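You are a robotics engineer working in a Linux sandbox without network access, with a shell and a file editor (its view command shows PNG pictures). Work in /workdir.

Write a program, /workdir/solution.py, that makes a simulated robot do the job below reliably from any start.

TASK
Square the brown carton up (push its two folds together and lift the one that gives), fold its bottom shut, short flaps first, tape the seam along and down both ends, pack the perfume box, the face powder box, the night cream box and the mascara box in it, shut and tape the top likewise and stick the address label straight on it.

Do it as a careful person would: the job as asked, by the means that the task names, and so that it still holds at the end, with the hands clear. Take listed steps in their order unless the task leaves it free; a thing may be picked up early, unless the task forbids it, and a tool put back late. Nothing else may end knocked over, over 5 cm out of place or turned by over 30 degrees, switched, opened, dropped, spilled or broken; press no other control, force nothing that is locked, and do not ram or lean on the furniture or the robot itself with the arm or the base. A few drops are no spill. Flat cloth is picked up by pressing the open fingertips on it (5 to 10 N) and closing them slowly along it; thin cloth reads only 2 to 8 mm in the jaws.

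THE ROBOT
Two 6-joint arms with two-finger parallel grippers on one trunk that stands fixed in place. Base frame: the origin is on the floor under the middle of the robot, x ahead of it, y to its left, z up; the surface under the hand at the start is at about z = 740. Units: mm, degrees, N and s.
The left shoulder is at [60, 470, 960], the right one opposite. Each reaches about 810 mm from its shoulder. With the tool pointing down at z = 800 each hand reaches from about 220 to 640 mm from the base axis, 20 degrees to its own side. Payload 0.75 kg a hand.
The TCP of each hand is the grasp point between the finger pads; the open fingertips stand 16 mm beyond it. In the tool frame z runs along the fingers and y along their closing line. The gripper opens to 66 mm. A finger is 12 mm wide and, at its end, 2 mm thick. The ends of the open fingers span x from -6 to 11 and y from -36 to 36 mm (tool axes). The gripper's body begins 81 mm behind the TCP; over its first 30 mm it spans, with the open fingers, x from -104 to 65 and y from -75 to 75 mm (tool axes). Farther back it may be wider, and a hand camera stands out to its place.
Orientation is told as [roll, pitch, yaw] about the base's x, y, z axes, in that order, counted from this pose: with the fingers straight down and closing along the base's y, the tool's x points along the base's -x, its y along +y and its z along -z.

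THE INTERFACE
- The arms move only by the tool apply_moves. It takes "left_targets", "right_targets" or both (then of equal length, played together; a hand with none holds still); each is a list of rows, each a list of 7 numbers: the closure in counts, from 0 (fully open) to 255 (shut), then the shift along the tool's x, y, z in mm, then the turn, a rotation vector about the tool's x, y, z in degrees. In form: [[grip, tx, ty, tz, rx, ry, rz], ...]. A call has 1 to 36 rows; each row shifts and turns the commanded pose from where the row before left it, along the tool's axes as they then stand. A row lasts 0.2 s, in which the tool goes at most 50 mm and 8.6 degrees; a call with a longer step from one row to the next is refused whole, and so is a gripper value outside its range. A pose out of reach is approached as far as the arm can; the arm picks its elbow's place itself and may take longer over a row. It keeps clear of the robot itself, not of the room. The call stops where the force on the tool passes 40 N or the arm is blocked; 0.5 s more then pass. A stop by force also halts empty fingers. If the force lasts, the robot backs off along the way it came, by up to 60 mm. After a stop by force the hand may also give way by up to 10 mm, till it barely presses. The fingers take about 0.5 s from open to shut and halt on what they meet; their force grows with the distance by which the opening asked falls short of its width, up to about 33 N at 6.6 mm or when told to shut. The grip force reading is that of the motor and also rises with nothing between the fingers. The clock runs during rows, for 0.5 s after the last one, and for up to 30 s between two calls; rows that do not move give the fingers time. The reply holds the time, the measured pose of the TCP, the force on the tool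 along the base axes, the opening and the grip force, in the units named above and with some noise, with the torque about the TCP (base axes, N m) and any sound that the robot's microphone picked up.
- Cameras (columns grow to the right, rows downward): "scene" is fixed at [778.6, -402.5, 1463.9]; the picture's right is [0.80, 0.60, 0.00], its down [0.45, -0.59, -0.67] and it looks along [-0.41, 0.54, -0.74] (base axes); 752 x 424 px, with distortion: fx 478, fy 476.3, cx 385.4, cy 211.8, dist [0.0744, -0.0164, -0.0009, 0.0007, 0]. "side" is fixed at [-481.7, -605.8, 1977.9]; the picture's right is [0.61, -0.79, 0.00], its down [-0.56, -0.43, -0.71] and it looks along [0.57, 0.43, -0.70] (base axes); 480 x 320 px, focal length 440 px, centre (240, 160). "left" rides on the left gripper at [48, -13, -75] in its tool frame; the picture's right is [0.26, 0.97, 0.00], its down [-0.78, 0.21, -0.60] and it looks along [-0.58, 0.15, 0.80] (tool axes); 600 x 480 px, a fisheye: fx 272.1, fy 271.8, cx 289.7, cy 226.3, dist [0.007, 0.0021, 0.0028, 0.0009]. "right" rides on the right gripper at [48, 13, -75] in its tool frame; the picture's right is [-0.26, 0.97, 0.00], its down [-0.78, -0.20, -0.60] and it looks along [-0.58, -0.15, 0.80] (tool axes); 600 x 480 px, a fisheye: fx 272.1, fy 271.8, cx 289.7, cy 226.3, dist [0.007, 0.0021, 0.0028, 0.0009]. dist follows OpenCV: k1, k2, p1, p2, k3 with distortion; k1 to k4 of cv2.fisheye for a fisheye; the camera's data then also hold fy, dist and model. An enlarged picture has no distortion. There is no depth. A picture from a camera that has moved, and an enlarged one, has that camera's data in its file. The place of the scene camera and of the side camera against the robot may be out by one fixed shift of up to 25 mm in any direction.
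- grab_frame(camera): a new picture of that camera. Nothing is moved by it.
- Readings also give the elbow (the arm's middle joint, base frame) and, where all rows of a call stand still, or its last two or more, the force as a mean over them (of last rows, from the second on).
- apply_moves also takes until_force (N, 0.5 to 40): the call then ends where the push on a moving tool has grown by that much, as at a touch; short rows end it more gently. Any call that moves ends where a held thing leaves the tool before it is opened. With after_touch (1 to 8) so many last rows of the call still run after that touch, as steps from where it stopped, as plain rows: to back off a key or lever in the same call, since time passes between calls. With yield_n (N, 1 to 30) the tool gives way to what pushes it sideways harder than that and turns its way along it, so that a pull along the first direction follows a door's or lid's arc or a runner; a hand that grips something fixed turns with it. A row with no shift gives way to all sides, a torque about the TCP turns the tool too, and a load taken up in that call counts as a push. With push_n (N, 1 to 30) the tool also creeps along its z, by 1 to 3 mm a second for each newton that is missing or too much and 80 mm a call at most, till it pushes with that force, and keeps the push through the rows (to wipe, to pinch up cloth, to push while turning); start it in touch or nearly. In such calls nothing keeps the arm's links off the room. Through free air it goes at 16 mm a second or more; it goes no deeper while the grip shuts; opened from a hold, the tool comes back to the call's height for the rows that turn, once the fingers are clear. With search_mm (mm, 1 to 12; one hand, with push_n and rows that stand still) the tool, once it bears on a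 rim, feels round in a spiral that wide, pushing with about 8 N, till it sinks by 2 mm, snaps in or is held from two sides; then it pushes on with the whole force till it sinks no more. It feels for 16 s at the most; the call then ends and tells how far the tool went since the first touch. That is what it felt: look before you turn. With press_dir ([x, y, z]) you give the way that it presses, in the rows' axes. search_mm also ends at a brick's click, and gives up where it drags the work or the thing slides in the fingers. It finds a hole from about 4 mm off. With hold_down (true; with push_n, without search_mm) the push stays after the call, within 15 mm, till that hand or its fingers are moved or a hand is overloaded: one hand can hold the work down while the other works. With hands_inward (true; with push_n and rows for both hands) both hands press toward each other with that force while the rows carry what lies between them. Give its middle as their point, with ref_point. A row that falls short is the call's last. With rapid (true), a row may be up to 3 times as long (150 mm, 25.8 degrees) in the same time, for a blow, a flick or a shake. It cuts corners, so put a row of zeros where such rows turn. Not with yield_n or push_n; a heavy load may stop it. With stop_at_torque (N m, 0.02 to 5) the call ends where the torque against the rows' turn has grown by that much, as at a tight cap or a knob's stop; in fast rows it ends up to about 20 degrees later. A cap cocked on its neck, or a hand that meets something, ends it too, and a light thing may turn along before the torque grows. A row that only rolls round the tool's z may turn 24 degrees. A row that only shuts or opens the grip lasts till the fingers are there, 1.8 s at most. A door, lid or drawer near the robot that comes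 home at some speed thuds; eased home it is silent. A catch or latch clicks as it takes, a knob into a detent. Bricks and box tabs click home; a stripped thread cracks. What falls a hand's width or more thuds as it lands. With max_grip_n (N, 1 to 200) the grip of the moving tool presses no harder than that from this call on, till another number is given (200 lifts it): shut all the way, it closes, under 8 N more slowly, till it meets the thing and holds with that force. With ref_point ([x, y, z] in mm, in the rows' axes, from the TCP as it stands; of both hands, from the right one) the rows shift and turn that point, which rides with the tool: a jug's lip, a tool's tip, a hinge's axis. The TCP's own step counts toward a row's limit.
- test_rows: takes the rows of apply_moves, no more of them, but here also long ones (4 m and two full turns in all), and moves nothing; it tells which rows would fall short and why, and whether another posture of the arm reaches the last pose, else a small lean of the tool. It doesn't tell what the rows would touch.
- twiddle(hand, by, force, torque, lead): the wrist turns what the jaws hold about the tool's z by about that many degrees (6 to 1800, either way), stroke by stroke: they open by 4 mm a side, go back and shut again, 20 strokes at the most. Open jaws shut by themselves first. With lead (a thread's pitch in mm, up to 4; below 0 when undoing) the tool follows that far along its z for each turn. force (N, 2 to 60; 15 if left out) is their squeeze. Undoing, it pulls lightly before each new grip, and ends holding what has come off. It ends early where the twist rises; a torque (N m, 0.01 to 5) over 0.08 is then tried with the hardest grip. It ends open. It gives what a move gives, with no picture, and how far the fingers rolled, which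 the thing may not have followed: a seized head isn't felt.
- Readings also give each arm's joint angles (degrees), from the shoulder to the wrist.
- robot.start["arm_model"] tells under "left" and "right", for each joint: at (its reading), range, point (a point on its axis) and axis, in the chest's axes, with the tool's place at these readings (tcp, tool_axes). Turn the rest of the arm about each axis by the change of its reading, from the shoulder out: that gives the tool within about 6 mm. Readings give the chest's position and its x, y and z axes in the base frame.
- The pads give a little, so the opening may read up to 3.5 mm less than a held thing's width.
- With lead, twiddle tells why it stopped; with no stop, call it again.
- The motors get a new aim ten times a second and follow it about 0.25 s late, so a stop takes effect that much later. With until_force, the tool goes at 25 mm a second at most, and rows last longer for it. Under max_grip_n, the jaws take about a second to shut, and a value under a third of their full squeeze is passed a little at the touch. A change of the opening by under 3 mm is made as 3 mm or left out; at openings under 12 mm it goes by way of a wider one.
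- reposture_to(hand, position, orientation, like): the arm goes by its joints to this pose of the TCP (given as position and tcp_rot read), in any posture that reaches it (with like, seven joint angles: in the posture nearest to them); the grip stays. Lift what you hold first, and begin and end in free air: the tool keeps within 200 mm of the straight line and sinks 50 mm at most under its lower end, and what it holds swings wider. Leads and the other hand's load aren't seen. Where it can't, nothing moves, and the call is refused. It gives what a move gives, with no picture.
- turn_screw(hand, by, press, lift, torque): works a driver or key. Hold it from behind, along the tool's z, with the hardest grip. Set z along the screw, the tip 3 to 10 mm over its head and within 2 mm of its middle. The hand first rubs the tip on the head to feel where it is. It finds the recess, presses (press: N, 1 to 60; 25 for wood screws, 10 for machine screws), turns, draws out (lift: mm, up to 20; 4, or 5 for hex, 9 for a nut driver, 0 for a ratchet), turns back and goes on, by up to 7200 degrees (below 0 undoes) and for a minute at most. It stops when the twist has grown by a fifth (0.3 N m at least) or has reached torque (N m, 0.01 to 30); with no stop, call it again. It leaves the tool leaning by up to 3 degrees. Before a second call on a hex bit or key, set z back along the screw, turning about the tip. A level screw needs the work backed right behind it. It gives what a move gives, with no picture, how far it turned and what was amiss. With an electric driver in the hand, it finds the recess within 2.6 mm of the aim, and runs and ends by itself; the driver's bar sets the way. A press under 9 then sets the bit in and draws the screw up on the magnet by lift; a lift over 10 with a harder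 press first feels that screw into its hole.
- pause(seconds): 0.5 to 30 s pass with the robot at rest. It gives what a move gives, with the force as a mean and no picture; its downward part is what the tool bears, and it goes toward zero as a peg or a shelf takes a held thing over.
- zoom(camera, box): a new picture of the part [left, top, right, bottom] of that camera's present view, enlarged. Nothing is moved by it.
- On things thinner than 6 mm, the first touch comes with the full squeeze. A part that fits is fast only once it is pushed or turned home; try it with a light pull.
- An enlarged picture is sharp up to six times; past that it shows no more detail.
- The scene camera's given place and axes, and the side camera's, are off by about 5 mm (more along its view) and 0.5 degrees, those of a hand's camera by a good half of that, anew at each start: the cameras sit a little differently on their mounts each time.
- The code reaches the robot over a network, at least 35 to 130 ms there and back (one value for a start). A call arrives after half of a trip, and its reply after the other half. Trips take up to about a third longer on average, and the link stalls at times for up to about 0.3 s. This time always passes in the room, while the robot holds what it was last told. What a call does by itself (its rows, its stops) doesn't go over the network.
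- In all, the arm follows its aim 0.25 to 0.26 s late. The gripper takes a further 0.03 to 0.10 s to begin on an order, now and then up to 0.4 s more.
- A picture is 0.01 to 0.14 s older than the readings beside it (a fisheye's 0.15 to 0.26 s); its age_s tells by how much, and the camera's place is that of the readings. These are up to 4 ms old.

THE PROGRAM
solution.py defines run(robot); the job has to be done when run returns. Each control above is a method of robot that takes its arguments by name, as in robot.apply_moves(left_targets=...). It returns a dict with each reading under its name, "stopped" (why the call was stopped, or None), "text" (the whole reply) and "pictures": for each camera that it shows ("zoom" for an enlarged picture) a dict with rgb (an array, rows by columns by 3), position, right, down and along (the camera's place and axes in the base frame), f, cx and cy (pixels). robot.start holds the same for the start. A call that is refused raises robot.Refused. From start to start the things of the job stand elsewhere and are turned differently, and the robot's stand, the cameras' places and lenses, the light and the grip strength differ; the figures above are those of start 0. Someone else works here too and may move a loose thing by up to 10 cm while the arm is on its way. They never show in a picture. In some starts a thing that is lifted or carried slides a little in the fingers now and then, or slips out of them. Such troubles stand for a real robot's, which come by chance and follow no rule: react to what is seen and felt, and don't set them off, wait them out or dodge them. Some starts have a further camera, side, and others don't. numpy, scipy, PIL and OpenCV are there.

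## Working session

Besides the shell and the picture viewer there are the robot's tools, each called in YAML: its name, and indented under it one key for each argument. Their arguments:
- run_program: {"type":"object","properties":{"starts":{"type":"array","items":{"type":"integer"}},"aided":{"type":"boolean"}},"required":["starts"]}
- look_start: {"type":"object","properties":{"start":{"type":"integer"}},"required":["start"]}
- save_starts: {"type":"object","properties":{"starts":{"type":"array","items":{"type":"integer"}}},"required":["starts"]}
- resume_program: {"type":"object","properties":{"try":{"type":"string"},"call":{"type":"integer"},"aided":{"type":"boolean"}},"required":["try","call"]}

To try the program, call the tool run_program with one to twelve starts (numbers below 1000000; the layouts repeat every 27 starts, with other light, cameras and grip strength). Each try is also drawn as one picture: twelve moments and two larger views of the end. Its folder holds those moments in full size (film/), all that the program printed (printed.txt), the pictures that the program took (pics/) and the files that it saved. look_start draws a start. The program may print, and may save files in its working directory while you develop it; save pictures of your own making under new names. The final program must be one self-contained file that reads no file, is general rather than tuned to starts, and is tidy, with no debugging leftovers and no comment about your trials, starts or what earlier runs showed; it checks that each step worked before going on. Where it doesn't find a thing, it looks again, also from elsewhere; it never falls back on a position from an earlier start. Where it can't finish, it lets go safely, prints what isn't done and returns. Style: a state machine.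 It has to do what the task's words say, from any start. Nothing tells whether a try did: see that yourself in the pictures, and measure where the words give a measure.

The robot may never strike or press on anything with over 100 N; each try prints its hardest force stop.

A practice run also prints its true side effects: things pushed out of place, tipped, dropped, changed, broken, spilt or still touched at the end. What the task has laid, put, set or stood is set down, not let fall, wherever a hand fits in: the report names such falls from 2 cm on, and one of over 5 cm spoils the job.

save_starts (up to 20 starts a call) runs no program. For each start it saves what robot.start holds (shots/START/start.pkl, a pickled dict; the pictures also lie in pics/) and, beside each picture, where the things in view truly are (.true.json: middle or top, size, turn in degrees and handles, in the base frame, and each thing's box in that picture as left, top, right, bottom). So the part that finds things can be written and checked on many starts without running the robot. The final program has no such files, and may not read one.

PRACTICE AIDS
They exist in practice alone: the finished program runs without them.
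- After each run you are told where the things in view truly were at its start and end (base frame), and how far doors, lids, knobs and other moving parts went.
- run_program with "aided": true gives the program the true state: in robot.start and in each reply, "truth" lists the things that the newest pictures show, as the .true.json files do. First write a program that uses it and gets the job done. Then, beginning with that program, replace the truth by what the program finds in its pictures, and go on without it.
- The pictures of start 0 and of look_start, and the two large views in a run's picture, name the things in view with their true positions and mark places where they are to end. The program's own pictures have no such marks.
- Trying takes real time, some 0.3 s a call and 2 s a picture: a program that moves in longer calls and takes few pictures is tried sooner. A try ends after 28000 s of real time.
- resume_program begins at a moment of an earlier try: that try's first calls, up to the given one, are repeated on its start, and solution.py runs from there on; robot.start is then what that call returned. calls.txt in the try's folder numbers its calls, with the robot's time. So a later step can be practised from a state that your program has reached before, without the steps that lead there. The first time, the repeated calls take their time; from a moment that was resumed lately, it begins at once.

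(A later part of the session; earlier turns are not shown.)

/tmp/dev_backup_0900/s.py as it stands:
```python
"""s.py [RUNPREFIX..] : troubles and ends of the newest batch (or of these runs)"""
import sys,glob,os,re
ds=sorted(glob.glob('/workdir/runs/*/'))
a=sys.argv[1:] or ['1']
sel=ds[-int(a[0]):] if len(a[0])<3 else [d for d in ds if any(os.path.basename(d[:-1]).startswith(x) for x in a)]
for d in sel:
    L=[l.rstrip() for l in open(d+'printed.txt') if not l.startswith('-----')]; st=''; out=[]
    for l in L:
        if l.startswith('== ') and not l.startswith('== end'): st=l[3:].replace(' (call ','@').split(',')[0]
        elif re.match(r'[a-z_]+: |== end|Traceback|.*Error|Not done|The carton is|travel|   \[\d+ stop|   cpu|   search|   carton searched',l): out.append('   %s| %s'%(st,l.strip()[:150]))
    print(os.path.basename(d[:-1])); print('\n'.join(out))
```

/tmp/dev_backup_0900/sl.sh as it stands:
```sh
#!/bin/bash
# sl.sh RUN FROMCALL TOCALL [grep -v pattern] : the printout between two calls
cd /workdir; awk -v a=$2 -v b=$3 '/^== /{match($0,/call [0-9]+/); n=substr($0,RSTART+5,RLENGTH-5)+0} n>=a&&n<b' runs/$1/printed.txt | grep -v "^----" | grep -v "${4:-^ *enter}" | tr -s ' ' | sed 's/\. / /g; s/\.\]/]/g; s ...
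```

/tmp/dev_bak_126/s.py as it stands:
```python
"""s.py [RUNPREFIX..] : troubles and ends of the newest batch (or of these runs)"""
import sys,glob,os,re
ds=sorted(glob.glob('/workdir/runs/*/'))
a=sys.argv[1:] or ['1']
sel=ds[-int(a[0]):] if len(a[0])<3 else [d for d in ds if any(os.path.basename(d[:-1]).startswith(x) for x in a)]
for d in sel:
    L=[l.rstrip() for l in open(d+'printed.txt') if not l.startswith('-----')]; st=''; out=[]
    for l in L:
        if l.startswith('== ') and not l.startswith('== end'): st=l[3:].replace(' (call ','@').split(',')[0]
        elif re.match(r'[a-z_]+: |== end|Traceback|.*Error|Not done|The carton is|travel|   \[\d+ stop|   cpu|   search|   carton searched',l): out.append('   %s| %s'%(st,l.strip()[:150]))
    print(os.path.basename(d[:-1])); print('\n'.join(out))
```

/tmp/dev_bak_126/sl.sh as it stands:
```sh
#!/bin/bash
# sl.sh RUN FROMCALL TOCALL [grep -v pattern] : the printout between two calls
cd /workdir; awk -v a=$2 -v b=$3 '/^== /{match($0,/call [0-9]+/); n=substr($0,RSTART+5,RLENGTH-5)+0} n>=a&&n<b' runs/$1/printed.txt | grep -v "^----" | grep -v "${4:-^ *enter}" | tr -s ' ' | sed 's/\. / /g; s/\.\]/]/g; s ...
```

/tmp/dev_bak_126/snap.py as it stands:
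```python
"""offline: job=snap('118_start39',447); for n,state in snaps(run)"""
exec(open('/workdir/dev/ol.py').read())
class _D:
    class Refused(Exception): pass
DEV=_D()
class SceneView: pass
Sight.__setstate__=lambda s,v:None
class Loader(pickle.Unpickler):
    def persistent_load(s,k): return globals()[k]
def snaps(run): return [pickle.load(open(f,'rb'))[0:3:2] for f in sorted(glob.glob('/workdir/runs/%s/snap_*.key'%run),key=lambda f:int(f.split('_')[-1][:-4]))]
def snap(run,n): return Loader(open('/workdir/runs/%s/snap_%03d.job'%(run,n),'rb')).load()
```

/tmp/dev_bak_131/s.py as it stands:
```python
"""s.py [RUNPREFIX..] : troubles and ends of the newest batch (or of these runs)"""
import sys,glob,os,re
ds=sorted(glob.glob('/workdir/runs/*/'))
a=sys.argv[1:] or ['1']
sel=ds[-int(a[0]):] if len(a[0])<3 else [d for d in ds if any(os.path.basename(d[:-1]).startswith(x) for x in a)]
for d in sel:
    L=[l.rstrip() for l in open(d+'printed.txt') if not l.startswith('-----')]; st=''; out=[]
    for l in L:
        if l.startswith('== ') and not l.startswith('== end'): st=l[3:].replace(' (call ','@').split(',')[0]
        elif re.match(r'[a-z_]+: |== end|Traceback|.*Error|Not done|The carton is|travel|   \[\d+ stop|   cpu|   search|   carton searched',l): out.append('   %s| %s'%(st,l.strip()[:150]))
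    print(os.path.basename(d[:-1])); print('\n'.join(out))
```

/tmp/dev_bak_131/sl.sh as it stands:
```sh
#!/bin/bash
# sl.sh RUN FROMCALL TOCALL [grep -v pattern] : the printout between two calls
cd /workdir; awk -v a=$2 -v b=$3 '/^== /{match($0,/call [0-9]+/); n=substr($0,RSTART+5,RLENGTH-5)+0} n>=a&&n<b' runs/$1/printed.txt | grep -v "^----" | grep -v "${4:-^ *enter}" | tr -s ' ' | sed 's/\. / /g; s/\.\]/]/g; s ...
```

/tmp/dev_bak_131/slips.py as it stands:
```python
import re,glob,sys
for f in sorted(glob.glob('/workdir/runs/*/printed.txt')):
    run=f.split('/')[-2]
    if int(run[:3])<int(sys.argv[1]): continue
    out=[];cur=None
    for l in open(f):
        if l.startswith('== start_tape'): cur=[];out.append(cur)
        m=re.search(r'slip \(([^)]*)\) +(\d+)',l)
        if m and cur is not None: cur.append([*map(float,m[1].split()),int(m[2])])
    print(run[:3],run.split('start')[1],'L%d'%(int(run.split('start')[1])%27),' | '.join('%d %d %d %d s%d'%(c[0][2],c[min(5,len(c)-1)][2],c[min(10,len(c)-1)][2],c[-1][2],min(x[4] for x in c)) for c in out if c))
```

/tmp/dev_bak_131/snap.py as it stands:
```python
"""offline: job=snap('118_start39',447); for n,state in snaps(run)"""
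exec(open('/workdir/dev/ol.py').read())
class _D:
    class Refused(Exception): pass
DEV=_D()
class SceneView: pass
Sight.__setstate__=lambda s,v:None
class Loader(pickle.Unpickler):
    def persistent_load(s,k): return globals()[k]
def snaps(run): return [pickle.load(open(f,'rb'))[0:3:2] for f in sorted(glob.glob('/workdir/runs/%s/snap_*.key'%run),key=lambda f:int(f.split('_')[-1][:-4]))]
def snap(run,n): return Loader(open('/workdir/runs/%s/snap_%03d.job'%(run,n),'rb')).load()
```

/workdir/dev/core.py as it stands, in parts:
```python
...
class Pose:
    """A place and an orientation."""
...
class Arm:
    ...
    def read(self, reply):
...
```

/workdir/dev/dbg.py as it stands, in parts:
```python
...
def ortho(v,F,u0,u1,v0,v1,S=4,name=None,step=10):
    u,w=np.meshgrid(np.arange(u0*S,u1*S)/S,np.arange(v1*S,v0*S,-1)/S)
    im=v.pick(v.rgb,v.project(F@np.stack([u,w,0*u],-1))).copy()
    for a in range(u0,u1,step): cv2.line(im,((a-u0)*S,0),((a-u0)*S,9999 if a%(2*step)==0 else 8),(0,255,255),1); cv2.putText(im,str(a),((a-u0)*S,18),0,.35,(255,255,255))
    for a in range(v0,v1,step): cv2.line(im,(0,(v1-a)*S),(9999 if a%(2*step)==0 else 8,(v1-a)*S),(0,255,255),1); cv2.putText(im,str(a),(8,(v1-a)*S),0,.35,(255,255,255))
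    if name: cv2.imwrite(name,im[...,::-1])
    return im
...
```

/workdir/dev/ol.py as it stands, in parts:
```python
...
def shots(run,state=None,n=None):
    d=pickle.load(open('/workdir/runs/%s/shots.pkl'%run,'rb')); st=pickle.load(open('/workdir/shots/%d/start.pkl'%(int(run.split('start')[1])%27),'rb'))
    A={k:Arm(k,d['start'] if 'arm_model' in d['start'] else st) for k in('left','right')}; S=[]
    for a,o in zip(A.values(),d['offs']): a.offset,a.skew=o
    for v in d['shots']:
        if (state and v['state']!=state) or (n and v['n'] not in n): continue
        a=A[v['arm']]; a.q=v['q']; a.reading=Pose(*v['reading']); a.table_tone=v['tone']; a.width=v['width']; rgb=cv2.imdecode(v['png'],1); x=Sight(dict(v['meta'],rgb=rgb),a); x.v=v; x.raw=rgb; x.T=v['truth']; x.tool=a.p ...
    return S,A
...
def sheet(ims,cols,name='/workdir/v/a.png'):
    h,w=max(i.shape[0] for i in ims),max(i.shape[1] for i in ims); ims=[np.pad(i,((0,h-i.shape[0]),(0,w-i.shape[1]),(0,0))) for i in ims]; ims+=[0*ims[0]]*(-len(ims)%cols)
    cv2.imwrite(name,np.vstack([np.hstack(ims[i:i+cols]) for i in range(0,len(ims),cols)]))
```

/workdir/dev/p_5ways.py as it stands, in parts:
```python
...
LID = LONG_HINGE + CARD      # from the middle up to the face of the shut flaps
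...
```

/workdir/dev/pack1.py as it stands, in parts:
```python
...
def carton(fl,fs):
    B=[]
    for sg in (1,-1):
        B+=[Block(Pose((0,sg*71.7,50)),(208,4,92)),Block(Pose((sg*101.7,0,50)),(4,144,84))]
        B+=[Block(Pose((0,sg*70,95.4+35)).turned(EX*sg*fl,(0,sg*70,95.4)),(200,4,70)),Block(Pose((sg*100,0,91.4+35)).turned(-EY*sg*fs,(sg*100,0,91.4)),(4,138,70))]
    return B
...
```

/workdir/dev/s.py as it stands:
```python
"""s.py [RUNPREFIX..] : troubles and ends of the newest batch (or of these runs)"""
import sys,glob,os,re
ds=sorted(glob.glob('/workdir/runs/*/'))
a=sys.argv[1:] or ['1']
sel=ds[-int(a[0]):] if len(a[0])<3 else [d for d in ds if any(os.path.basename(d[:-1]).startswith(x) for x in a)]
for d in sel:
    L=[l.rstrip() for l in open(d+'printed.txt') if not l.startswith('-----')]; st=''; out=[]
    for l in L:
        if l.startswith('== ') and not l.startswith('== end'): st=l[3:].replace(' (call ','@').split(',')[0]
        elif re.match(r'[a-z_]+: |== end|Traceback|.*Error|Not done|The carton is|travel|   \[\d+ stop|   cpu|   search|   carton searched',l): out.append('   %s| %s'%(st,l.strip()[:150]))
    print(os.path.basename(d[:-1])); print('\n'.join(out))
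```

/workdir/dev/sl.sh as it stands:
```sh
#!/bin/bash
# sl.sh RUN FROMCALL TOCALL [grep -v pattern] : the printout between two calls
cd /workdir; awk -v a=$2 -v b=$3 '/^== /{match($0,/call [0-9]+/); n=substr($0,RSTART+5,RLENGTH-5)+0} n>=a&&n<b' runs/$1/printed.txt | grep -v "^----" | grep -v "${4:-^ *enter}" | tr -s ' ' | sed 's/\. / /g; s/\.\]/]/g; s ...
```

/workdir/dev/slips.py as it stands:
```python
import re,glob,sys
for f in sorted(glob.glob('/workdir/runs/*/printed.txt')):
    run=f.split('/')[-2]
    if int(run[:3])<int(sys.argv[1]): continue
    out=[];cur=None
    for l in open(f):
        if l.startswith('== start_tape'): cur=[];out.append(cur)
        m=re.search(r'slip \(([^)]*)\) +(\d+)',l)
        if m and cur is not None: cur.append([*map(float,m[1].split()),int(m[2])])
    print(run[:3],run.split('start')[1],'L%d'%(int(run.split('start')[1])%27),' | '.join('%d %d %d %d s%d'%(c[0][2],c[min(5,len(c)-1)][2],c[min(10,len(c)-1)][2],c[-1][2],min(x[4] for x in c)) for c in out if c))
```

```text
------------------------------------------------------------------------------------------------------------------------------------------------------------------------------------------------------------------------------------------------------------------------------------------------------------------------------------------------------------------------------------------------------------------------------------------------------------------------------------------------------------------------------------------------------------------------------------------------------------------------------------------------------------------------------------------------------------------------------------------------------------------------------------------------------------------------------------------------------------------------------------------------------------------------------------------------------------------------------------------------------------------------------------------------------------------------------------------------------------------------------------------------------------------------------------------------------------------------------------------------------------------------------------------------------------------------------------------------------------------------------------------------------------------------------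------------------------------------------------------------------------------------------------------------------------------------------------------------------------------------------------------------------------------------------------------------------------------------------------------------------------------------------------------------------------------------------------------------------------------------------------------------------------------------------------------------------------------------------------------------------------------------------------------------------------------------------------------------------------------------------------------------------------------------------------------

start 193: the program ran to its end; ended at 2001 s after 1206 calls; force stops 0; side effects: none; picture: runs/132_start193/film.png
truly, at the start (base frame, mm): perfume box middle [358.0, 291.0, 757.0], turned -156.0 degrees; brown carton inside top [301.0, 117.0, 813.0], turned -88.0 degrees; face powder box middle [517.0, -293.0, 752.0], turned -156.0 degrees; night cream box middle [558.0, 190.0, 758.0], turned 104.0 degrees; mascara box middle [417.0, -221.0, 751.0], turned -9.0 degrees; address label middle [500.0, -143.0, 815.0], turned -95.0 degrees; brown carton left wall middle [339.0, 149.0, 748.0], turned to 2.0 degrees (shut 90.0, open 0.0); brown carton left top flap middle [417.0, 151.0, 748.0], turned to 0.0 degrees (shut 90.0, open 0.0); brown carton right wall middle [346.0, -52.0, 744.0], turned to 2.0 degrees (shut 90.0, open 0.0); brown carton back wall middle [345.0, -21.0, 751.0], turned to 178.0 degrees (shut 90.0, open 0.0); brown carton left bottom flap middle [262.0, 146.0, 748.0], turned to 0.0 degrees (shut 90.0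, open 0.0); brown carton right bottom flap middle [269.0, -54.0, 744.0], turned to -0.0 degrees (shut 90.0, open 0.0); brown carton front top flap middle [422.0, 121.0, 742.0], turned to 0.0 degrees (shut 90.0, open 0.0); brown carton back bottom flap middle [264.0, -24.0, 751.0], turned to 0.0 degrees (shut 90.0, open 0.0); brown carton right top flap middle [424.0, -49.0, 744.0], turned to -0.0 degrees (shut 90.0, open 0.0); brown carton back top flap middle [427.0, -18.0, 751.0], turned to 0.0 degrees (shut 90.0, open 0.0)
truly, at the end (base frame, mm): brown carton middle [361.0, 170.0, 787.0], turned 22.0 degrees; address label middle [402.0, 70.0, 835.0], turned -69.0 degrees; pink sponge pack middle [405.0, -410.0, 785.0], turned -90.0 degrees; purple sponge pack middle [305.0, -410.0, 785.0], turned -90.0 degrees; red tape gun middle [453.0, 452.0, 769.0], turned -5.0 degrees; orange sponge pack middle [505.0, -410.0, 785.0], turned -90.0 degrees; hook rack sign middle [345.0, -625.0, 766.0], turned -90.0 degrees; hook rack base middle [465.0, -625.0, 751.0], turned -90.0 degrees; notched bar middle [280.0, -625.0, 749.0], turned -90.0 degrees; brown carton front top flap middle [375.0, 137.0, 833.0], turned to 90.1 degrees (shut 90.0, open 0.0)
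truly, parts that move: brown carton left wall turns from 90 (shut) to 0 (open) degrees: 2 at the start, 2 to 135 on the way, 89.2 at the end; brown carton left top flap turns from 90 (shut) to 0 (open) degrees: 0 at the start, -1 to 98.1 on the way, 89.9 at the end; brown carton right wall turns from 90 (shut) to 0 (open) degrees: 2 at the start, 2 to 135 on the way, 89.2 at the end; brown carton back wall turns from 90 (shut) to 0 (open) degrees: 178 at the start, 45 to 178 on the way, 90.7 at the end; brown carton left bottom flap turns from 90 (shut) to 0 (open) degrees: 0 at the start, 0 to 92.4 on the way, 89.7 at the end; brown carton right bottom flap turns from 90 (shut) to 0 (open) degrees: -0 at the start, -1.7 to 99.1 on the way, 89.7 at the end; brown carton front top flap turns from 90 (shut) to 0 (open) degrees: 0 at the start, -85.6 to 90.3 on the way, 90.1 at the end; brown carton back bottom flap turns from 90 (shut) to 0 (open) degrees: 0 at the start, -1.5 to 90.3 on the way, 90 at the end
. 55. 14. 83. 61.] 152
== press_label (call 1158, 1934 s)
== check_label (call 1188, 1968 s)
   label on lid [-0.5 -2.  -0.4] 0.99
  L end w 6.1 ('in tool', array([ 78.5, 540. , 281.6]), 'on carton', array([ -2. , -34.2,  47.6]), 'yaw -90.1', 'tilt', 0, [60.0, 40.0, 0.0], [835.0, 836.0]) dev [-0.  0.  0.] [4.8 0.5 1.6] snap
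== finish (call 1205, 2000 s)
== end at done (call 1206, 2001 s) 0 to do
------------------------------------------------------------------------------------------------------------------------------------------------------------------------------------------------------------------------------------------------------------------------------------------------------------------------------------------------------------------------------------------------------------------------------------------------------------------------------------------------------------------------------------------------------------------------------------------------------------------------------------------------------------------------------------------------------------------------------------------------------------------------------------------------------------------------------------------------------------------------------------------------------------------------------------------------------------------------------------------------------------------------------------------------------------------------------------------------------------------------------------------------------------------------------------------------------------------------------------------------------------------------------------------------------------------------------------------------------------------------------------------------------------------------------------------------------------------------------------------------------------------------------------------------------------------------------------------------------------------------------------------------------------------------------------------------------------------------------------------------------------------------------------------------------------------------------------------------------------------------------------------------------------------------------------------------------------------------------------------------------------------------------------------------------------------------------------------------------------------------------------------------------------------------------------

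start 195: the program ran to its end; ended at 2484 s after 1467 calls; force stops 0; side effects: none; picture: runs/132_start195/film.png
truly, at the start (base frame, mm): brown carton middle [414.0, 111.0, 742.0], turned -11.0 degrees; perfume box middle [448.0, 323.0, 757.0], turned 32.0 degrees; brown carton inside top [406.0, 72.0, 813.0], turned -11.0 degrees; face powder box middle [319.0, -188.0, 752.0], turned -19.0 degrees; night cream box middle [650.0, 291.0, 758.0], turned -28.0 degrees; mascara box middle [366.0, -92.0, 751.0], turned 139.0 degrees; address label middle [512.0, -186.0, 815.0], turned -61.0 degrees; brown carton left top flap middle [400.0, 193.0, 748.0], turned to 0.0 degrees (shut 90.0, open 0.0); brown carton front top flap middle [430.0, 191.0, 742.0], turned to 0.0 degrees (shut 90.0, open 0.0); brown carton left wall middle [385.0, 117.0, 748.0], turned to 2.0 degrees (shut 90.0, open 0.0); brown carton left bottom flap middle [369.0, 41.0, 748.0], turned to 0.0 degrees (shut 90.0, open 0.0); brown carton front bottom flap middle [398.0, 31.0, 742.0], turned to 0.0 degrees (shut 90.0, open 0.0); label feeder middle [567.0, -156.0, 777.0], turned -61.0 degrees; brown carton back bottom flap middle [535.0, 4.0, 751.0], turned to 0.0 degrees (shut 90.0, open 0.0); brown carton back top flap middle [567.0, 163.0, 751.0], turned to 0.0 degrees (shut 90.0, open 0.0); brown carton right bottom flap middle [566.0, 2.0, 744.0], turned to -0.0 degrees (shut 90.0, open 0.0)
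truly, at the end (base frame, mm): brown carton middle [369.0, 169.0, 787.0], turned 23.0 degrees; address label middle [411.0, 69.0, 835.0], turned -67.0 degrees; purple sponge pack middle [355.0, -360.0, 785.0], turned -90.0 degrees; hook rack sign middle [395.0, -575.0, 766.0], turned -90.0 degrees; pink sponge pack middle [455.0, -360.0, 785.0], turned -90.0 degrees; red tape gun middle [503.0, 489.0, 769.0], turned 11.0 degrees; notched bar middle [330.0, -575.0, 749.0], turned -90.0 degrees; orange sponge pack middle [555.0, -360.0, 785.0], turned -90.0 degrees; hook rack base middle [515.0, -575.0, 751.0], turned -90.0 degrees; brown carton front top flap middle [383.0, 136.0, 833.0], turned to 90.1 degrees (shut 90.0, open 0.0)
truly, parts that move: brown carton left top flap turns from 90 (shut) to 0 (open) degrees: 0 at the start, -0.2 to 99.8 on the way, 89.8 at the end; brown carton front top flap turns from 90 (shut) to 0 (open) degrees: 0 at the start, -85.6 to 90.3 on the way, 90.1 at the end; brown carton left wall turns from 90 (shut) to 0 (open) degrees: 2 at the start, 2 to 135 on the way, 89.7 at the end; brown carton left bottom flap turns from 90 (shut) to 0 (open) degrees: 0 at the start, 0 to 94.2 on the way, 89.7 at the end; brown carton front bottom flap turns from 90 (shut) to 0 (open) degrees: 0 at the start, -1.5 to 90.3 on the way, 90 at the end; brown carton back bottom flap turns from 90 (shut) to 0 (open) degrees: 0 at the start, -2 to 90.3 on the way, 90 at the end; brown carton back top flap turns from 90 (shut) to 0 (open) degrees: 0 at the start, -81 to 90.3 on the way, 90.2 at the end; brown carton right bottom flap turns from 90 (shut) to 0 (open) degrees: -0 at the start, -0.1 to 97.5 on the way, 89.7 at the end
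. 53. 14. 84. 63.] 168
== press_label (call 1421, 2413 s)
== check_label (call 1449, 2448 s)
   label on lid [-1.5 -0.4 -0.3] 0.99
  L end w 6.3 ('in tool', array([ 68.2, 538. , 287.4]), 'on carton', array([  1.9, -33.5,  47.6]), 'yaw -90.1', 'tilt', 0, [60.0, 40.0, 0.0], [835.0, 835.0]) dev [0. 1. 1.] [ 3.7 -0.1  1.6] snap
== finish (call 1466, 2483 s)
== end at done (call 1467, 2484 s) 0 to do
---------------------------------------------------------------------------------------------------------------------------------------------------------------------------------------------------------------------------------------------------------------------------------------------------------------------------------------------------------------------------------------------------------------------------------------------------------------------------------------------------------------------------------------------------------------------------------------------------------------------------------------------------------------------------------------------------------------------------------------------------------------------------------------------------------------------------------------------------------------------------------------------------------------------------------------------------------------------------------------------------------------------------------------------------------------------------------------------------------------------------------------------------------------------------------------------------------------------------------------------------------------------------------------------------------------------------------------------------------------------------------------------------------------------------------------------------------------------------------------------------------------------------------------------------------------------------------------------------------------------------------------------------------------------------------------------------------------------------------------------------------------------------------------------------------------------------------------------------------------------------------------------------------------------------------------------------------------------------------------------------------------------------------------------------------------------------------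---------------------------------------------------------------------------------------------------

start 180: the program ran to its end; ended at 2611 s after 1633 calls; force stops 0; side effects: none; picture: runs/132_start180/film.png
truly, at the start (base frame, mm): brown carton middle [418.0, 142.0, 742.0], turned -79.0 degrees; perfume box middle [455.0, 372.0, 757.0], turned 66.0 degrees; brown carton inside top [379.0, 134.0, 813.0], turned -79.0 degrees; face powder box middle [382.0, -171.0, 752.0], turned 24.0 degrees; night cream box middle [571.0, 349.0, 758.0], turned 135.0 degrees; mascara box middle [516.0, -190.0, 751.0], turned 128.0 degrees; address label middle [594.0, -150.0, 815.0], turned -98.0 degrees; brown carton back bottom flap middle [363.0, -11.0, 751.0], turned to 0.0 degrees (shut 90.0, open 0.0); brown carton back wall middle [443.0, 4.0, 751.0], turned to 178.0 degrees (shut 90.0, open 0.0); brown carton left wall middle [412.0, 171.0, 748.0], turned to 2.0 degrees (shut 90.0, open 0.0); brown carton left top flap middle [488.0, 185.0, 748.0], turned to 0.0 degrees (shut 90.0, open 0.0); brown carton left bottom flap middle [336.0, 157.0, 748.0], turned to 0.0 degrees (shut 90.0, open 0.0); brown carton back top flap middle [523.0, 19.0, 751.0], turned to 0.0 degrees (shut 90.0, open 0.0); purple sponge pack middle [405.0, -310.0, 785.0], turned -90.0 degrees; brown carton front top flap middle [498.0, 157.0, 742.0], turned to 0.0 degrees (shut 90.0, open 0.0); brown carton front bottom flap middle [338.0, 127.0, 742.0], turned to 0.0 degrees (shut 90.0, open 0.0)
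truly, at the end (base frame, mm): brown carton middle [357.0, 161.0, 787.0], turned 21.0 degrees; address label middle [393.0, 64.0, 835.0], turned -69.0 degrees; hook rack sign middle [445.0, -525.0, 766.0], turned -90.0 degrees; notched bar middle [380.0, -525.0, 749.0], turned -90.0 degrees; purple sponge pack middle [405.0, -310.0, 785.0], turned -90.0 degrees; pink sponge pack middle [505.0, -310.0, 785.0], turned -90.0 degrees; red tape gun middle [582.0, 526.0, 769.0], turned -6.0 degrees; hook rack base middle [565.0, -525.0, 751.0], turned -90.0 degrees; saddle hook middle [456.0, -725.0, 771.0], turned -90.0 degrees
truly, parts that move: brown carton back bottom flap turns from 90 (shut) to 0 (open) degrees: 0 at the start, -2 to 90.3 on the way, 90 at the end; brown carton back wall turns from 90 (shut) to 0 (open) degrees: 178 at the start, 45 to 178 on the way, 90.4 at the end; brown carton left wall turns from 90 (shut) to 0 (open) degrees: 2 at the start, 2 to 135 on the way, 89.6 at the end; brown carton left top flap turns from 90 (shut) to 0 (open) degrees: 0 at the start, 0 to 99.9 on the way, 89.9 at the end; brown carton left bottom flap turns from 90 (shut) to 0 (open) degrees: 0 at the start, 0 to 93.6 on the way, 89.6 at the end; brown carton back top flap turns from 90 (shut) to 0 (open) degrees: 0 at the start, -80.1 to 90.3 on the way, 90.2 at the end; brown carton front top flap turns from 90 (shut) to 0 (open) degrees: 0 at the start, -86 to 90.3 on the way, 90.1 at the end; brown carton front bottom flap turns from 90 (shut) to 0 (open) degrees: 0 at the start, -1.5 to 90.3 on the way, 90 at the end
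46. 59. 14. 81. 63.] 176
== press_label (call 1591, 2544 s)
== check_label (call 1614, 2573 s)
   label on lid [-2.6 -0.4  0.6] 0.81
  L end w 6.2 ('in tool', array([ 80.2, 533.3, 282.4]), 'on carton', array([  4.1, -36.5,  47.6]), 'yaw -90.9', 'tilt', 0, [60.0, 40.0, 0.0], [835.0, 835.0]) dev [-3. -1. -1.] [ 2.9 -0.1  2. ]
== finish (call 1632, 2609 s)
== end at done (call 1633, 2610 s) 0 to do
---------------------------------------------------------------------------------------------------------------------------------------------------------------------------------------------------------------------------------------------------------------------------------------------------------------------------------------------------------------------------------------------------------------------------------------------------------------------------------------------------------------------------------------------------------------------------------------------------------------------------------------------------------------------------------------------------------------------------------------------------------------------------------------------------------------------------------------------------------------------------------------------------------------------------------------------------------------------------------------------------------------------------------------------------------------------------------------------------------------------------------------------------------------------------------------------------------------------------------------------------------------------------------------------------------------------------------------------------------------------------------------------------------------------------------------------------------------------------------------------------------------------------------------------------------------------------------------------------------------------------------------------------------------------------------------------------------------------------------------------------------------------------------------------------------------------------------------------------------------------------------------------------------------------------------------------------------------------------------------------------------------------------------------------------------------------------------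---------------------------------------------------------------------------------------------------

start 186: the program ran to its end; ended at 1986 s after 1238 calls; force stops 0; side effects: none; picture: runs/132_start186/film.png
truly, at the start (base frame, mm): perfume box middle [330.0, 302.0, 757.0], turned -179.0 degrees; brown carton inside top [448.0, 107.0, 813.0], turned -115.0 degrees; face powder box middle [401.0, -224.0, 752.0], turned -21.0 degrees; night cream box middle [552.0, 250.0, 758.0], turned -74.0 degrees; mascara box middle [350.0, -346.0, 751.0], turned -81.0 degrees; address label middle [532.0, -281.0, 815.0], turned -73.0 degrees; brown carton right bottom flap middle [340.0, -30.0, 744.0], turned to -0.0 degrees (shut 90.0, open 0.0); brown carton right wall middle [410.0, -63.0, 744.0], turned to 2.0 degrees (shut 90.0, open 0.0); brown carton back bottom flap middle [350.0, -1.0, 751.0], turned to 0.0 degrees (shut 90.0, open 0.0); brown carton back wall middle [423.0, -36.0, 751.0], turned to 178.0 degrees (shut 90.0, open 0.0); brown carton right top flap middle [480.0, -96.0, 744.0], turned to -0.0 degrees (shut 90.0, open 0.0); brown carton back top flap middle [497.0, -71.0, 751.0], turned to 0.0 degrees (shut 90.0, open 0.0); brown carton left bottom flap middle [426.0, 151.0, 748.0], turned to 0.0 degrees (shut 90.0, open 0.0); brown carton front bottom flap middle [410.0, 125.0, 742.0], turned to 0.0 degrees (shut 90.0, open 0.0); brown carton left wall middle [496.0, 118.0, 748.0], turned to 2.0 degrees (shut 90.0, open 0.0); brown carton front top flap middle [557.0, 55.0, 742.0], turned to 0.0 degrees (shut 90.0, open 0.0)
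truly, at the end (base frame, mm): brown carton middle [358.0, 170.0, 787.0], turned 21.0 degrees; address label middle [395.0, 72.0, 835.0], turned -69.0 degrees; purple sponge pack middle [355.0, -410.0, 785.0], turned -90.0 degrees; pink sponge pack middle [455.0, -410.0, 785.0], turned -90.0 degrees; hook rack sign middle [395.0, -625.0, 766.0], turned -90.0 degrees; orange sponge pack middle [555.0, -410.0, 785.0], turned -90.0 degrees; notched bar middle [330.0, -625.0, 749.0], turned -90.0 degrees; red tape gun middle [565.0, 325.0, 789.0], turned -8.0 degrees; hook rack base middle [515.0, -625.0, 751.0], turned -90.0 degrees
truly, parts that move: brown carton right bottom flap turns from 90 (shut) to 0 (open) degrees: -0 at the start, -0.6 to 100 on the way, 89.7 at the end; brown carton right wall turns from 90 (shut) to 0 (open) degrees: 2 at the start, 2 to 135 on the way, 89.8 at the end; brown carton back bottom flap turns from 90 (shut) to 0 (open) degrees: 0 at the start, -1.9 to 90.3 on the way, 90 at the end; brown carton back wall turns from 90 (shut) to 0 (open) degrees: 178 at the start, 45 to 178 on the way, 90.2 at the end; brown carton right top flap turns from 90 (shut) to 0 (open) degrees: -0 at the start, -1.1 to 93.2 on the way, 89.8 at the end; brown carton back top flap turns from 90 (shut) to 0 (open) degrees: 0 at the start, -81.7 to 90.3 on the way, 90.2 at the end; brown carton left bottom flap turns from 90 (shut) to 0 (open) degrees: 0 at the start, 0 to 93.2 on the way, 89.7 at the end; brown carton front bottom flap turns from 90 (shut) to 0 (open) degrees: 0 at the start, -1.5 to 90.3 on the way, 90 at the end
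49. 54. 13. 84. 61.] 173
== press_label (call 1189, 1915 s)
== check_label (call 1219, 1949 s)
   label on lid [-1.2  0.9  0.5] 0.93
  L end w 6.6 ('in tool', array([ 85.5, 536.7, 286.8]), 'on carton', array([ -3.1, -26.5,  47.6]), 'yaw -88.8', 'tilt', 0, [60.0, 40.0, 0.0], [835.0, 835.0]) dev [-2.  1. -0.] [ 0.9  1.  -2.3]
== finish (call 1237, 1985 s)
== end at done (call 1238, 1986 s) 0 to do
---------------------------------------------------------------------------------------------------------------------------------------------------------------------------------------------------------------------------------------------------------------------------------------------------------------------------------------------------------------------------------------------------------------------------------------------------------------------------------------------------------------------------------------------------------------------------------------------------------------------------------------------------------------------------------------------------------------------------------------------------------------------------------------------------------------------------------------------------------------------------------------------------------------------------------------------------------------------------------------------------------------------------------------------------------------------------------------------------------------------------------------------------------------------------------------------------------------------------------------------------------------------------------------------------------------------------------------------------------------------------------------------------------------------------------------------------------------------------------------------------------------------------------------------------------------------------------------------------------------------------------------------------------------------------------------------------------------------------------------------------------------------------------------------------------------------------------------------------------------------------------------------------------------------------------------------------------------------------------------------------------------------------------------------------------------------------------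---------------------------------------------------------------------------------------------------
```

```bash
cd /workdir; python3 dev/s.py 132 | grep -v "cpu\|== end at done" | cut -c1-130; python3 dev/slips.py 132; grep -c thud runs/132*/printed.txt | paste -s
```

```text
132_start167
   take_label@1057| take_label: no room for the right hand
   take_label@1068| take_label: no room for the right hand
   take_label@1079| take_label: no room for the right hand
   take_label@1090| travel right the right arm is not where it was sent [ 12.2  14.1 155.6  -9.7 -59.6  89. ] [ 13.   16.8 156.6 -
   take_label@1090| [1104 stop: stopped in row 1 (right hand): the force on the tool passed its limit ]
   take_label@1090| travel right stopped in row 1 (right hand): the force on the tool passed its limit at 41 N (the readings are f
   take_label@1090| travel right the right arm is not where it was sent [ 12.2  14.1 155.5  -9.8 -59.3  88.8] [ 13.   16.8 156.6 -
   take_label@1090| take_label: the right arm is not where it was sent
   take_label@1090| == end at back_off (call 1110, 1834 s) 1 to do
132_start173
132_start180
   clear@107| clear: the face powder box is not in the right hand
   search_box@122| search face powder box [ 443. -166.   23.] 0.94 [ 456. -160.  114.] 0.27 [ 440. -156.   12.] 0.69 [ 436. -163. 
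   check_tape@1110| check_tape: the tape does not run all the way
   check_tape@1318| check_tape: the tape does not run all the way
132_start186
   clear@148| travel right it found no way there; nothing moved [ 42.5 -18.3 125.6  54.1 -14.9 -35.6] [ 40.2  19.4 110.4  45.   22
   clear@148| travel right it found no way there; nothing moved [ 43.1 -16.2 124.2  53.1 -13.6 -36. ] [ 46.2  34.5  94.8  48.7  32
   clear@148| travel right it found no way there; nothing moved [ 43.1 -16.2 124.2  52.1 -13.5 -35.1] [ 46.2  34.5  94.8  48.7  32
   clear@148| clear: it found no way there; nothing moved
   search_box@184| search mascara box [ 347. -350.    7.] 0.89 [ 347. -350.    7.] 0.86 [0. 0. 0.] 0.00 [0. 0. 0.] 0.00
   put_gun_back@1108| [1115 stop: stopped in row 17 (left hand): the held thing left the tool; the comma]
   put_gun_back@1108| put_gun_back: stopped in row 17 (left hand): the held thing left the tool; the commanded pose is now the mea
132_start190
132_start191
   clear@87| clear: the perfume box is not in the left hand
   search_box@98| search perfume box [429. 335. 142.] 0.87 [424. 332. 140.] 0.49 [0. 0. 0.] 0.00 [414. 310. 188.] 0.17
   search_box@157| search face powder box [614. -89.   1.] 0.98 [ 614. -103.    0.] 0.36 [0. 0. 0.] 0.00 [0. 0. 0.] 0.00
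132_start193
132_start195
   clear@128| clear: the mascara box is not in the right hand
   search_box@143| search mascara box [ 459. -121.   48.] 0.88 [ 459. -121.   48.] 0.92 [0. 0. 0.] 0.00 [0. 0. 0.] 0.00
   check_tape@1136| check_tape: the tape does not run all the way
132 167 L5 -10 -11 -12 -6 s66 | -4 -9 -12 -2 s73
132 173 L11 0 -3 -3 -1 s86 | -1 -2 -3 -2 s86
132 180 L18 -3 -3 -5 4 s85 | 0 -2 -3 -1 s76 | 0 -2 -3 -1 s82 | 0 -1 -2 0 s81
132 186 L24 -6 -7 -8 -1 s82 | -4 -7 -4 5 s65
132 190 L1 -6 -9 -9 -1 s70 | -15 -16 -18 -2 s60
132 191 L2 -9 -11 -10 -6 s82 | -6 -10 -9 3 s84
132 193 L4 -13 -13 -14 -5 s74 | -2 -4 -5 6 s80
132 195 L6 -8 -10 -9 0 s84 | -4 -7 -8 -9 s71 | -6 -8 -7 0 s90
runs/132_start167/printed.txt:0	runs/132_start173/printed.txt:0	runs/132_start180/printed.txt:0	runs/132_start186/printed.txt:0	runs/132_start190/printed.txt:1	runs/132_start191/printed.txt:0	runs/132_start193/printed.txt:0	runs/132_start195/printed.txt:0
```

```bash
cd /workdir; grep -h "^ *tape " runs/132_start180/printed.txt runs/132_start195/printed.txt; W=135 dev/sl.sh 132_start180 990 1110 "^ *enter\|G (-[0-6]\|G ([0-7][0-9] " | head -36; W=135 dev/sl.sh 132_start195 1020 1136 "^ *enter\|G (-[0-6]\|G ([0-7][0-9] " | head -32
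```

```text
tape gun [474.3 525.4  -6.4] 0.81
   tape 58 56 58 59 76 74 74 74 73 73 72 73 72 73 74 75 34 35 33 32
   tape 69 72 73 70 51 3 1 67 68 69 72 73 72 72 72 78 33 32 30 30
   tape 65 66 66 68 60 57 3 67 67 69 71 72 73 72 72 81 32 31 31 30
   tape 69 71 69 72 59 61 64 66 68 70 73 73 72 73 72 83 32 33 31 31
tape gun [416.5 453.6   6.4] 0.83
   tape 29 29 29 29 72 72 73 71 70 70 71 72 75 71 71 80 37 36 33 32
   tape 22 21 20 18 59 57 58 59 61 66 70 70 71 71 73 89 36 9 0 7
   tape 19 19 18 16 60 58 56 58 61 66 69 70 72 74 73 74 31 31 30 30
== start_tape (call 996, 1716 s)
 G (-98 68 80 1 1) seen (-95 4 70 81) true (-87 3 73 81) F 0.2 0.3 w 19.1 slip (1 6 -3 0) 85
 G (-94 62 80 2 -4) seen (-82 6 58 82) true (-77 6 60 82) F -0.1 -2.0 w 19.1 slip (1 6 -2 0) 85
 G (-82 62 80 2 -6) seen (-74 2 58 82) true (-69 0 60 81) F 0.7 -4.0 w 19.1 slip (0 6 -3 0) 85
== run_tape (call 1031, 1745 s)
 G (95 62 24 2 -6) seen (94 0 59 25) true (101 -5 61 25) F -0.0 -5.1 w 19.1 slip (-1 5 -2 0) 83 rip
 G (99 62 22 2 0) seen (109 0 54 25) true (114 -7 58 24) F -0.9 0.4 w 19.1 slip (0 3 -1 -1) 86
 G (120 62 20 1 0) seen (124 0 60 21) true (132 -5 61 21) F -0.3 -0.2 w 19.1 slip (0 4 -2 -1) 78
 G (120 41 20 0 -2) seen (126 -1 29 23) true (132 -7 35 21) F -1.3 -1.2 w 19.1 slip (0 2 -1 -2) 83
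 G (116 39 20 -7 -2) seen (113 -1 32 19) true (123 -6 32 20) F -6.5 -0.7 w 19.5 slip (0 5 -2 -1) 81 rip
 G (116 32 20 -7 -2) seen (115 -1 21 22) true (123 -6 24 21) F -6.2 -1.0 w 19.5 slip (0 3 -1 -2) 81 rip
 G (116 25 20 -7 -2) seen (117 0 15 22) true (123 -5 22 20) F -6.5 -1.7 w 19.5 slip (1 2 0 -4) 83
 G (116 18 20 -7 -2) seen (115 2 13 20) true (123 -1 18 19) F -7.0 -1.3 w 19.5 slip (1 2 0 -3) 83
 G (116 11 20 -7 -2) seen (114 0 9 19) true (122 -3 13 18) F -6.7 -1.9 w 19.5 slip (1 3 0 -2) 76
 G (116 4 20 -7 -2) seen (114 0 1 20) true (123 -4 5 19) F -6.3 -2.2 w 19.5 slip (1 4 0 -2) 77 rip
 G (116 5 20 -2 0) seen (116 1 -3 22) true (122 -5 4 20) F -1.2 -0.1 w 19.5 slip (1 1 1 -4) 81
 G (118 8 45 -2 0) seen (117 -1 4 44) true (122 -4 9 43) F -2.3 0.4 w 19.5 slip (2 3 0 -3) 85
 G (124 11 62 -2 0) seen (123 1 7 62) true (128 -3 10 61) F -1.8 0.3 w 19.5 slip (1 4 -1 -2) 87 snap
 G (156 19 62 0 0) seen (154 -2 18 62) true (160 -4 21 61) F 0.1 -0.8 w 19.5 slip (1 5 -1 -2) 87
 heard Counter({'rip': 14, 'heard': 13, 'snap': 2})
== put_gun_back (call 1099, 1823 s)
== run_tape (call 1048, 1858 s)
 G (95 62 24 2 -6) seen (96 1 61 25) true (93 0 60 25) F -0.4 -5.5 w 19.7 slip (-2 4 -8 1) 93 rip
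 G (99 62 22 2 0) seen (112 -2 58 25) true (111 -1 55 25) F -1.6 -0.1 w 19.6 slip (-1 3 -9 -1) 74
 G (120 62 20 1 0) seen (134 11 52 25) true (126 -1 60 21) F -1.1 -0.5 w 19.6 slip (-1 1 -4 -4) 71
 G (120 41 20 0 -2) seen (128 -9 37 22) true (120 -10 46 18) F -2.5 -1.8 w 19.6 slip (0 1 -7 -4) 73
 G (116 39 20 -7 -2) seen (89 -8 53 14) true (85 -11 60 12) F 1.2 -5.1 w 19.6 slip (0 1 -7 -3) 78 rip
 G (116 32 20 -7 -2) seen (88 -7 54 14) true (84 -7 61 11) F 1.2 -6.5 w 19.6 slip (0 4 -8 -2) 82
 G (116 25 20 -7 -2) seen (87 -5 56 12) true (83 -7 59 10) F 1.2 -7.9 w 19.6 slip (0 2 -8 -1) 91 rip
 G (116 18 20 -7 -2) seen (85 -5 61 9) true (84 -6 59 9) F 1.1 -9.6 w 20.1 slip (1 2 -10 3) 91
 G (116 11 20 -7 -2) seen (81 -4 64 5) true (79 -3 59 6) F 2.3 -10.1 w 21.8 slip (0 4 -12 8) 84
 G (116 4 20 -7 -2) seen (81 -2 63 4) true (78 -1 58 4) F 1.9 -10.2 w 23.0 slip (1 4 -12 11) 91
 G (116 -3 20 -7 -2) seen (79 0 66 1) true (76 -2 59 2) F 1.9 -10.5 w 23.5 slip (1 4 -11 14) 85
 G (116 -10 20 -7 -2) seen (77 1 66 -2) true (75 -1 59 0) F 2.4 -10.8 w 24.1 slip (1 4 -11 15) 88
 G (116 -17 20 -7 -2) seen (77 1 66 -3) true (74 -2 58 -2) F 2.3 -11.3 w 24.8 slip (2 4 -11 17) 84
 G (116 5 20 -2 0) seen (87 6 67 0) true (85 3 59 1) F 3.2 -4.5 w 25.0 slip (2 4 -11 17) 86
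 G (118 8 45 -2 0) seen (69 4 66 24) true (68 2 60 24) F 4.9 -5.8 w 25.0 slip (2 3 -11 17) 92 rip
 G (124 11 62 -2 0) seen (59 2 65 39) true (60 -1 60 39) F 3.1 -11.9 w 25.3 slip (3 3 -9 17) 87
 G (156 19 62 0 0) seen (98 -2 65 43) true (101 -3 60 44) F 3.3 -9.7 w 25.3 slip (3 3 -9 17) 90 rip
 heard Counter({'rip': 19, 'heard': 18, 'snap': 1})
== put_gun_back (call 1125, 1946 s)
```

```bash
cd /workdir; cat > dev/edges.py <<'E'
import re,glob,sys
for f in sorted(glob.glob('/workdir/runs/*/printed.txt')):
    run=f.split('/')[-2]
    if int(run[:3])<int(sys.argv[1]): continue
    cur=None
    for l in open(f):
        if l.startswith('== start_tape'): cur=[]
        m=re.search(r'G \(([^)]*)\) seen \(([^)]*)\) true (?:\(([^)]*)\)|False) F (\S+) (\S+).*slip \([^)]*\) \d+(.*)',l)
        if m and cur is not None: cur.append((list(map(int,m[1].split())),list(map(int,(m[3] or m[2]).split())),float(m[4]),float(m[5]),m[6].replace('rip','r').replace('snap','S').replace(',','').replace(' ','')))
        if re.match(r' +tape \d',l) and cur:
            t=l.split()[1:]
            if sys.argv[2]=='near': print(run[4:].replace('start',''),*['%d,%d%s%s'%(c[1][0],c[1][2],'(%d)'%-c[3] if c[3]<-1 else '',c[4]) for c in cur[5:12]],'|',*t[3:8])
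            else:
                i=[k for k,c in enumerate(cur) if c[0][0]>110]
                if i: print(run[4:].replace('start',''),*['%d,%d%s'%(c[1][0],c[1][2],c[4]) for c in cur[i[0]-2:i[0]+4]],'|',*t[14:18])
            cur=None
E
python3 dev/edges.py 128 near; grep -n "def tape_shown" -A22 dev/p_4scout.py
```

```text
135 -110,37r -105,55 -98,67 -74,62 -67,61(6)r -58,60(7)r -37,60(7)r | 31 75 73 70 71
135 -110,36r -111,50 -98,66 -75,61 -71,60(6)r -62,59(7)r -40,60(7)r | 18 59 58 57 59
149 -110,40r -103,55 -104,73 -88,67 -78,61(4)r -74,60(6) -50,60(6)r | 83 62 64 67 68
149 -111,41r -103,54 -108,71 -91,68 -82,60(4)r -74,60(6)r -52,60(6)r | 74 62 62 65 67
154 -119,41r -109,56 -117,73 -98,71 -88,61(3)r -83,61(5)r -57,60(5)r | 27 71 71 71 70
154 -117,40r -107,55 -113,71 -92,67 -84,60(4) -78,60(6)r -56,60(6)r | 27 62 60 61 60
157 -108,54(1)r -96,60 -105,77 -91,71 -83,60(2) -75,60(5)r -53,61(5)r | 33 73 74 70 72
157 -108,55(2)r -89,62 -109,79 -91,71 -83,60(2) -72,60(4)r -52,60(4)r | 20 58 57 57 59
160 -117,35r -117,48 -118,67 -97,66 -90,60(4)r -80,60(6)r -62,60(6)r | 22 72 71 70 72
160 -118,36r -114,52 -109,68r -93,69 -86,60(3) -78,60(5)r -55,60(5)r | 14 61 61 68 67
161 -109,42r -98,57 -105,73 -87,68 -78,61(3)r -72,60(5)r -47,60(5)r | 61 70 72 74 70
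161 -111,41r -100,56 -100,72 -83,67 -76,60(3) -68,60(5)r -45,60(5)r | 18 58 60 58 60
167 -112,38r -105,56r -98,69 -83,64 -77,60(5)r -71,61(7) -48,61(6)r | 25 73 74 76 75
167 -114,35r -112,50 -99,64 -77,60 -71,59(6)r -66,60(8) -48,60(8)r | 14 73 72 74 74
167 -116,34r -114,44 -104,62 -84,60 -74,60(6)r -58,60(8)r -57,56(8)S | 20 57 59 64 65
167 -114,37r -111,51 -100,66 -78,60 -70,60(5)r -68,60(8) -106,50(5)S | 14 58 61 66 66
173 -117,40r -106,57r -112,72 -94,70 -83,60(3) -76,61(5)r -52,60(5)r | 76 61 64 68 69
167 -114,37r -109,53 -104,67r -88,63 -85,61(5) -76,60(7)r -55,60(7)r | 20 76 74 74 73
167 -115,32r -115,45 -101,63 -83,60 -76,60(5)r -63,60(7)r -40,59(7)r | 11 73 75 76 72
173 -116,42r -104,59 -113,74 -94,68 -88,60(3)r -79,60(5)r -55,60(5)r | 87 63 64 66 68
173 -109,54(4)r -93,60 -109,77 -93,72 -82,60(3) -73,60(5)r -51,60(5)r | 81 59 61 64 67
180 -106,42r -99,57 -104,73 -88,67 -80,60(2)r -73,61(4)r -49,61(4)r | 59 76 74 74 74
180 -100,55(2)r -90,63 -110,79 -87,73 -77,60(2) -69,60(4) -44,60(4) | 70 51 3 1 67
180 -101,55(1)r -85,62 -105,80 -88,74 -77,65(3) -68,60(4)r -44,60(4) | 68 60 57 3 67
180 -108,42r -97,57 -105,74 -87,70 -80,60(3)r -66,60(5)r -47,60(5)r | 72 59 61 64 66
186 -107,55(3)r -96,61(1) -109,80(1) -92,73(1) -84,61(3) -72,61(5)r -49,60(6)r | 67 73 72 72 71
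186 -119,40r -111,55 -104,72 -83,64 -78,60(4)r -71,60(6) -44,60(6)r | 44 64 63 65 66
190 -115,39r -107,55r -101,69 -86,65 -80,61(5)r -72,60(7) -48,61(7)r | 56 75 75 72 73
190 -116,38r -112,52 -102,68 -80,64 -75,60(5)r -68,60(7) -43,60(7)r | 12 62 63 66 65
191 -122,36r -116,52 -106,69r -95,67 -84,60(4)r -77,61(6) -55,61(6)r | 57 74 73 72 70
191 -122,39r -113,54 -108,67 -88,63 -81,60(5)r -72,60(6) -51,60(6)r | 59 63 62 64 65
193 -118,41r -106,57r -112,74 -93,66 -89,61(4) -78,61(6)r -58,61(6)r | 15 73 72 72 71
193 -115,46r -105,58 -115,75 -97,70 -86,61(2) -78,60(4)r -56,60(5)r | 12 61 62 66 67
195 -113,39r -104,55 -101,69 -83,65 -77,60(4)r -71,61(7) -48,61(6)r | 29 72 72 73 71
195 -111,35r -110,49 -100,65 -85,64 -81,60(5)r -77,59(6)r -57,59(7)r | 18 59 57 58 59
195 -114,37r -106,54 -98,68 -84,64 -78,60(4)r -70,60(6) -46,59(6)r | 16 60 58 56 58
```

```bash
cd /workdir; grep -n "def tape_shown" -A22 dev/p_*.py | cut -d- -f3- ; cat > /tmp/a.py <<'E'
exec(open('/workdir/dev/snap.py').read())
run='132_start180'; ims=[]
for a in (1110,1318):
    n=min(k for k,_ in snaps(run) if k>a); j=snap(run,n)
    S,A=shots(run,'check_tape',range(a,n))
    ims+=[ortho(s,j.carton@Pose((0,0,LID)),-120,10,-40,40,3,200) for s in S[:4]]
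sheet(ims,4)
E
python3 /tmp/a.py; W=135 dev/sl.sh 132_start180 990 1110 "^ *enter" | head -17 | cut -d' ' -f3-7,13- 
```

```text
dev/p_3see.py:229:def tape_shown(sights, carton, leg):
    """Whether the pictures show tape at each place up the near end, along the seam and down the far end."""
    end, lid = LENGTH / 2 + CARD, LONG_HINGE + CARD
    depths = np.linspace(16, leg, 4)
    places = [(-end, lid - d, -EX) for d in depths[::-1]] + [(s, lid, EZ) for s in range(-88, 89, 16)] + [(end, lid - d, EX) for d in depths]
    shown = []
    for s, z, normal in places:
        points = carton @ vec([(s, y, z) for y in (-10, -5, 5, 10, -50, -40, 40, 50)])
        tones = [v.pick(v.tone, v.project(points))[:, :2] for v in sights if v.shows("card", points[4:]).min() > 0.5
                 and unit(v.pose.p - points[0]) @ carton.R @ normal > 0.25]
        shown.append(max([np.linalg.norm((tone[:4].mean(0) - tone[4:].mean(0)) * (1, 2)) for tone in tones] + [0]))
    print("   tape", *(100 * vec(shown)).astype(int))  # DEV
    return vec(shown) > 0.075
(call 996, 1716 s)
(-116 5 80 4 0) true (-108 0 7 79) F 3.3 0.3 w 19.5 slip (1 2 0 0) 85
(-116 5 80 7 0) true (-108 -5 10 79) F 5.8 -0.6 w 19.9 slip (1 3 0 1) 87 rip
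(-116 5 80 7 0) true (-110 -3 9 79) F 6.0 -0.4 w 19.9 slip (1 3 -1 2) 88
(-116 11 80 7 2) true (-107 -3 16 80) F 6.0 0.7 w 20.3 slip (1 3 -1 2) 84
(-116 24 80 7 2) true (-108 -3 30 80) F 6.0 0.5 w 20.3 slip (1 4 -1 3) 84 rip
(-116 39 80 7 3) true (-100 -4 55 81) F 4.3 -2.3 w 20.7 slip (1 4 -2 3) 81 rip
(-116 52 80 2 3) true (-90 0 63 85) F 0.1 -0.3 w 19.1 slip (1 5 -2 0) 83
(-114 70 80 0 3) true (-110 4 79 80) F 0.1 0.5 w 19.1 slip (1 6 -2 0) 84
(-98 68 80 1 1) true (-87 3 73 81) F 0.2 0.3 w 19.1 slip (1 6 -3 0) 85
(-94 62 80 2 -4) true (-77 6 60 82) F -0.1 -2.0 w 19.1 slip (1 6 -2 0) 85
(-82 62 80 2 -6) true (-69 0 60 81) F 0.7 -4.0 w 19.1 slip (0 6 -3 0) 85
(call 1031, 1745 s)
(-60 62 78 2 -6) true (-44 -1 60 80) F 0.2 -4.0 w 19.1 slip (0 6 -3 0) 84
(-35 62 74 2 -6) true (-26 -5 60 75) F 0.3 -4.2 w 19.1 slip (0 6 -3 0) 87 snap, rip
(-10 62 67 2 -6) true (-6 -8 60 68) F 0.5 -4.2 w 19.1 slip (0 6 -3 0) 87 rip, rip
(15 62 58 2 -6) true (22 -6 60 59) F 0.3 -4.1 w 19.1 slip (0 6 -2 0) 89 rip
```

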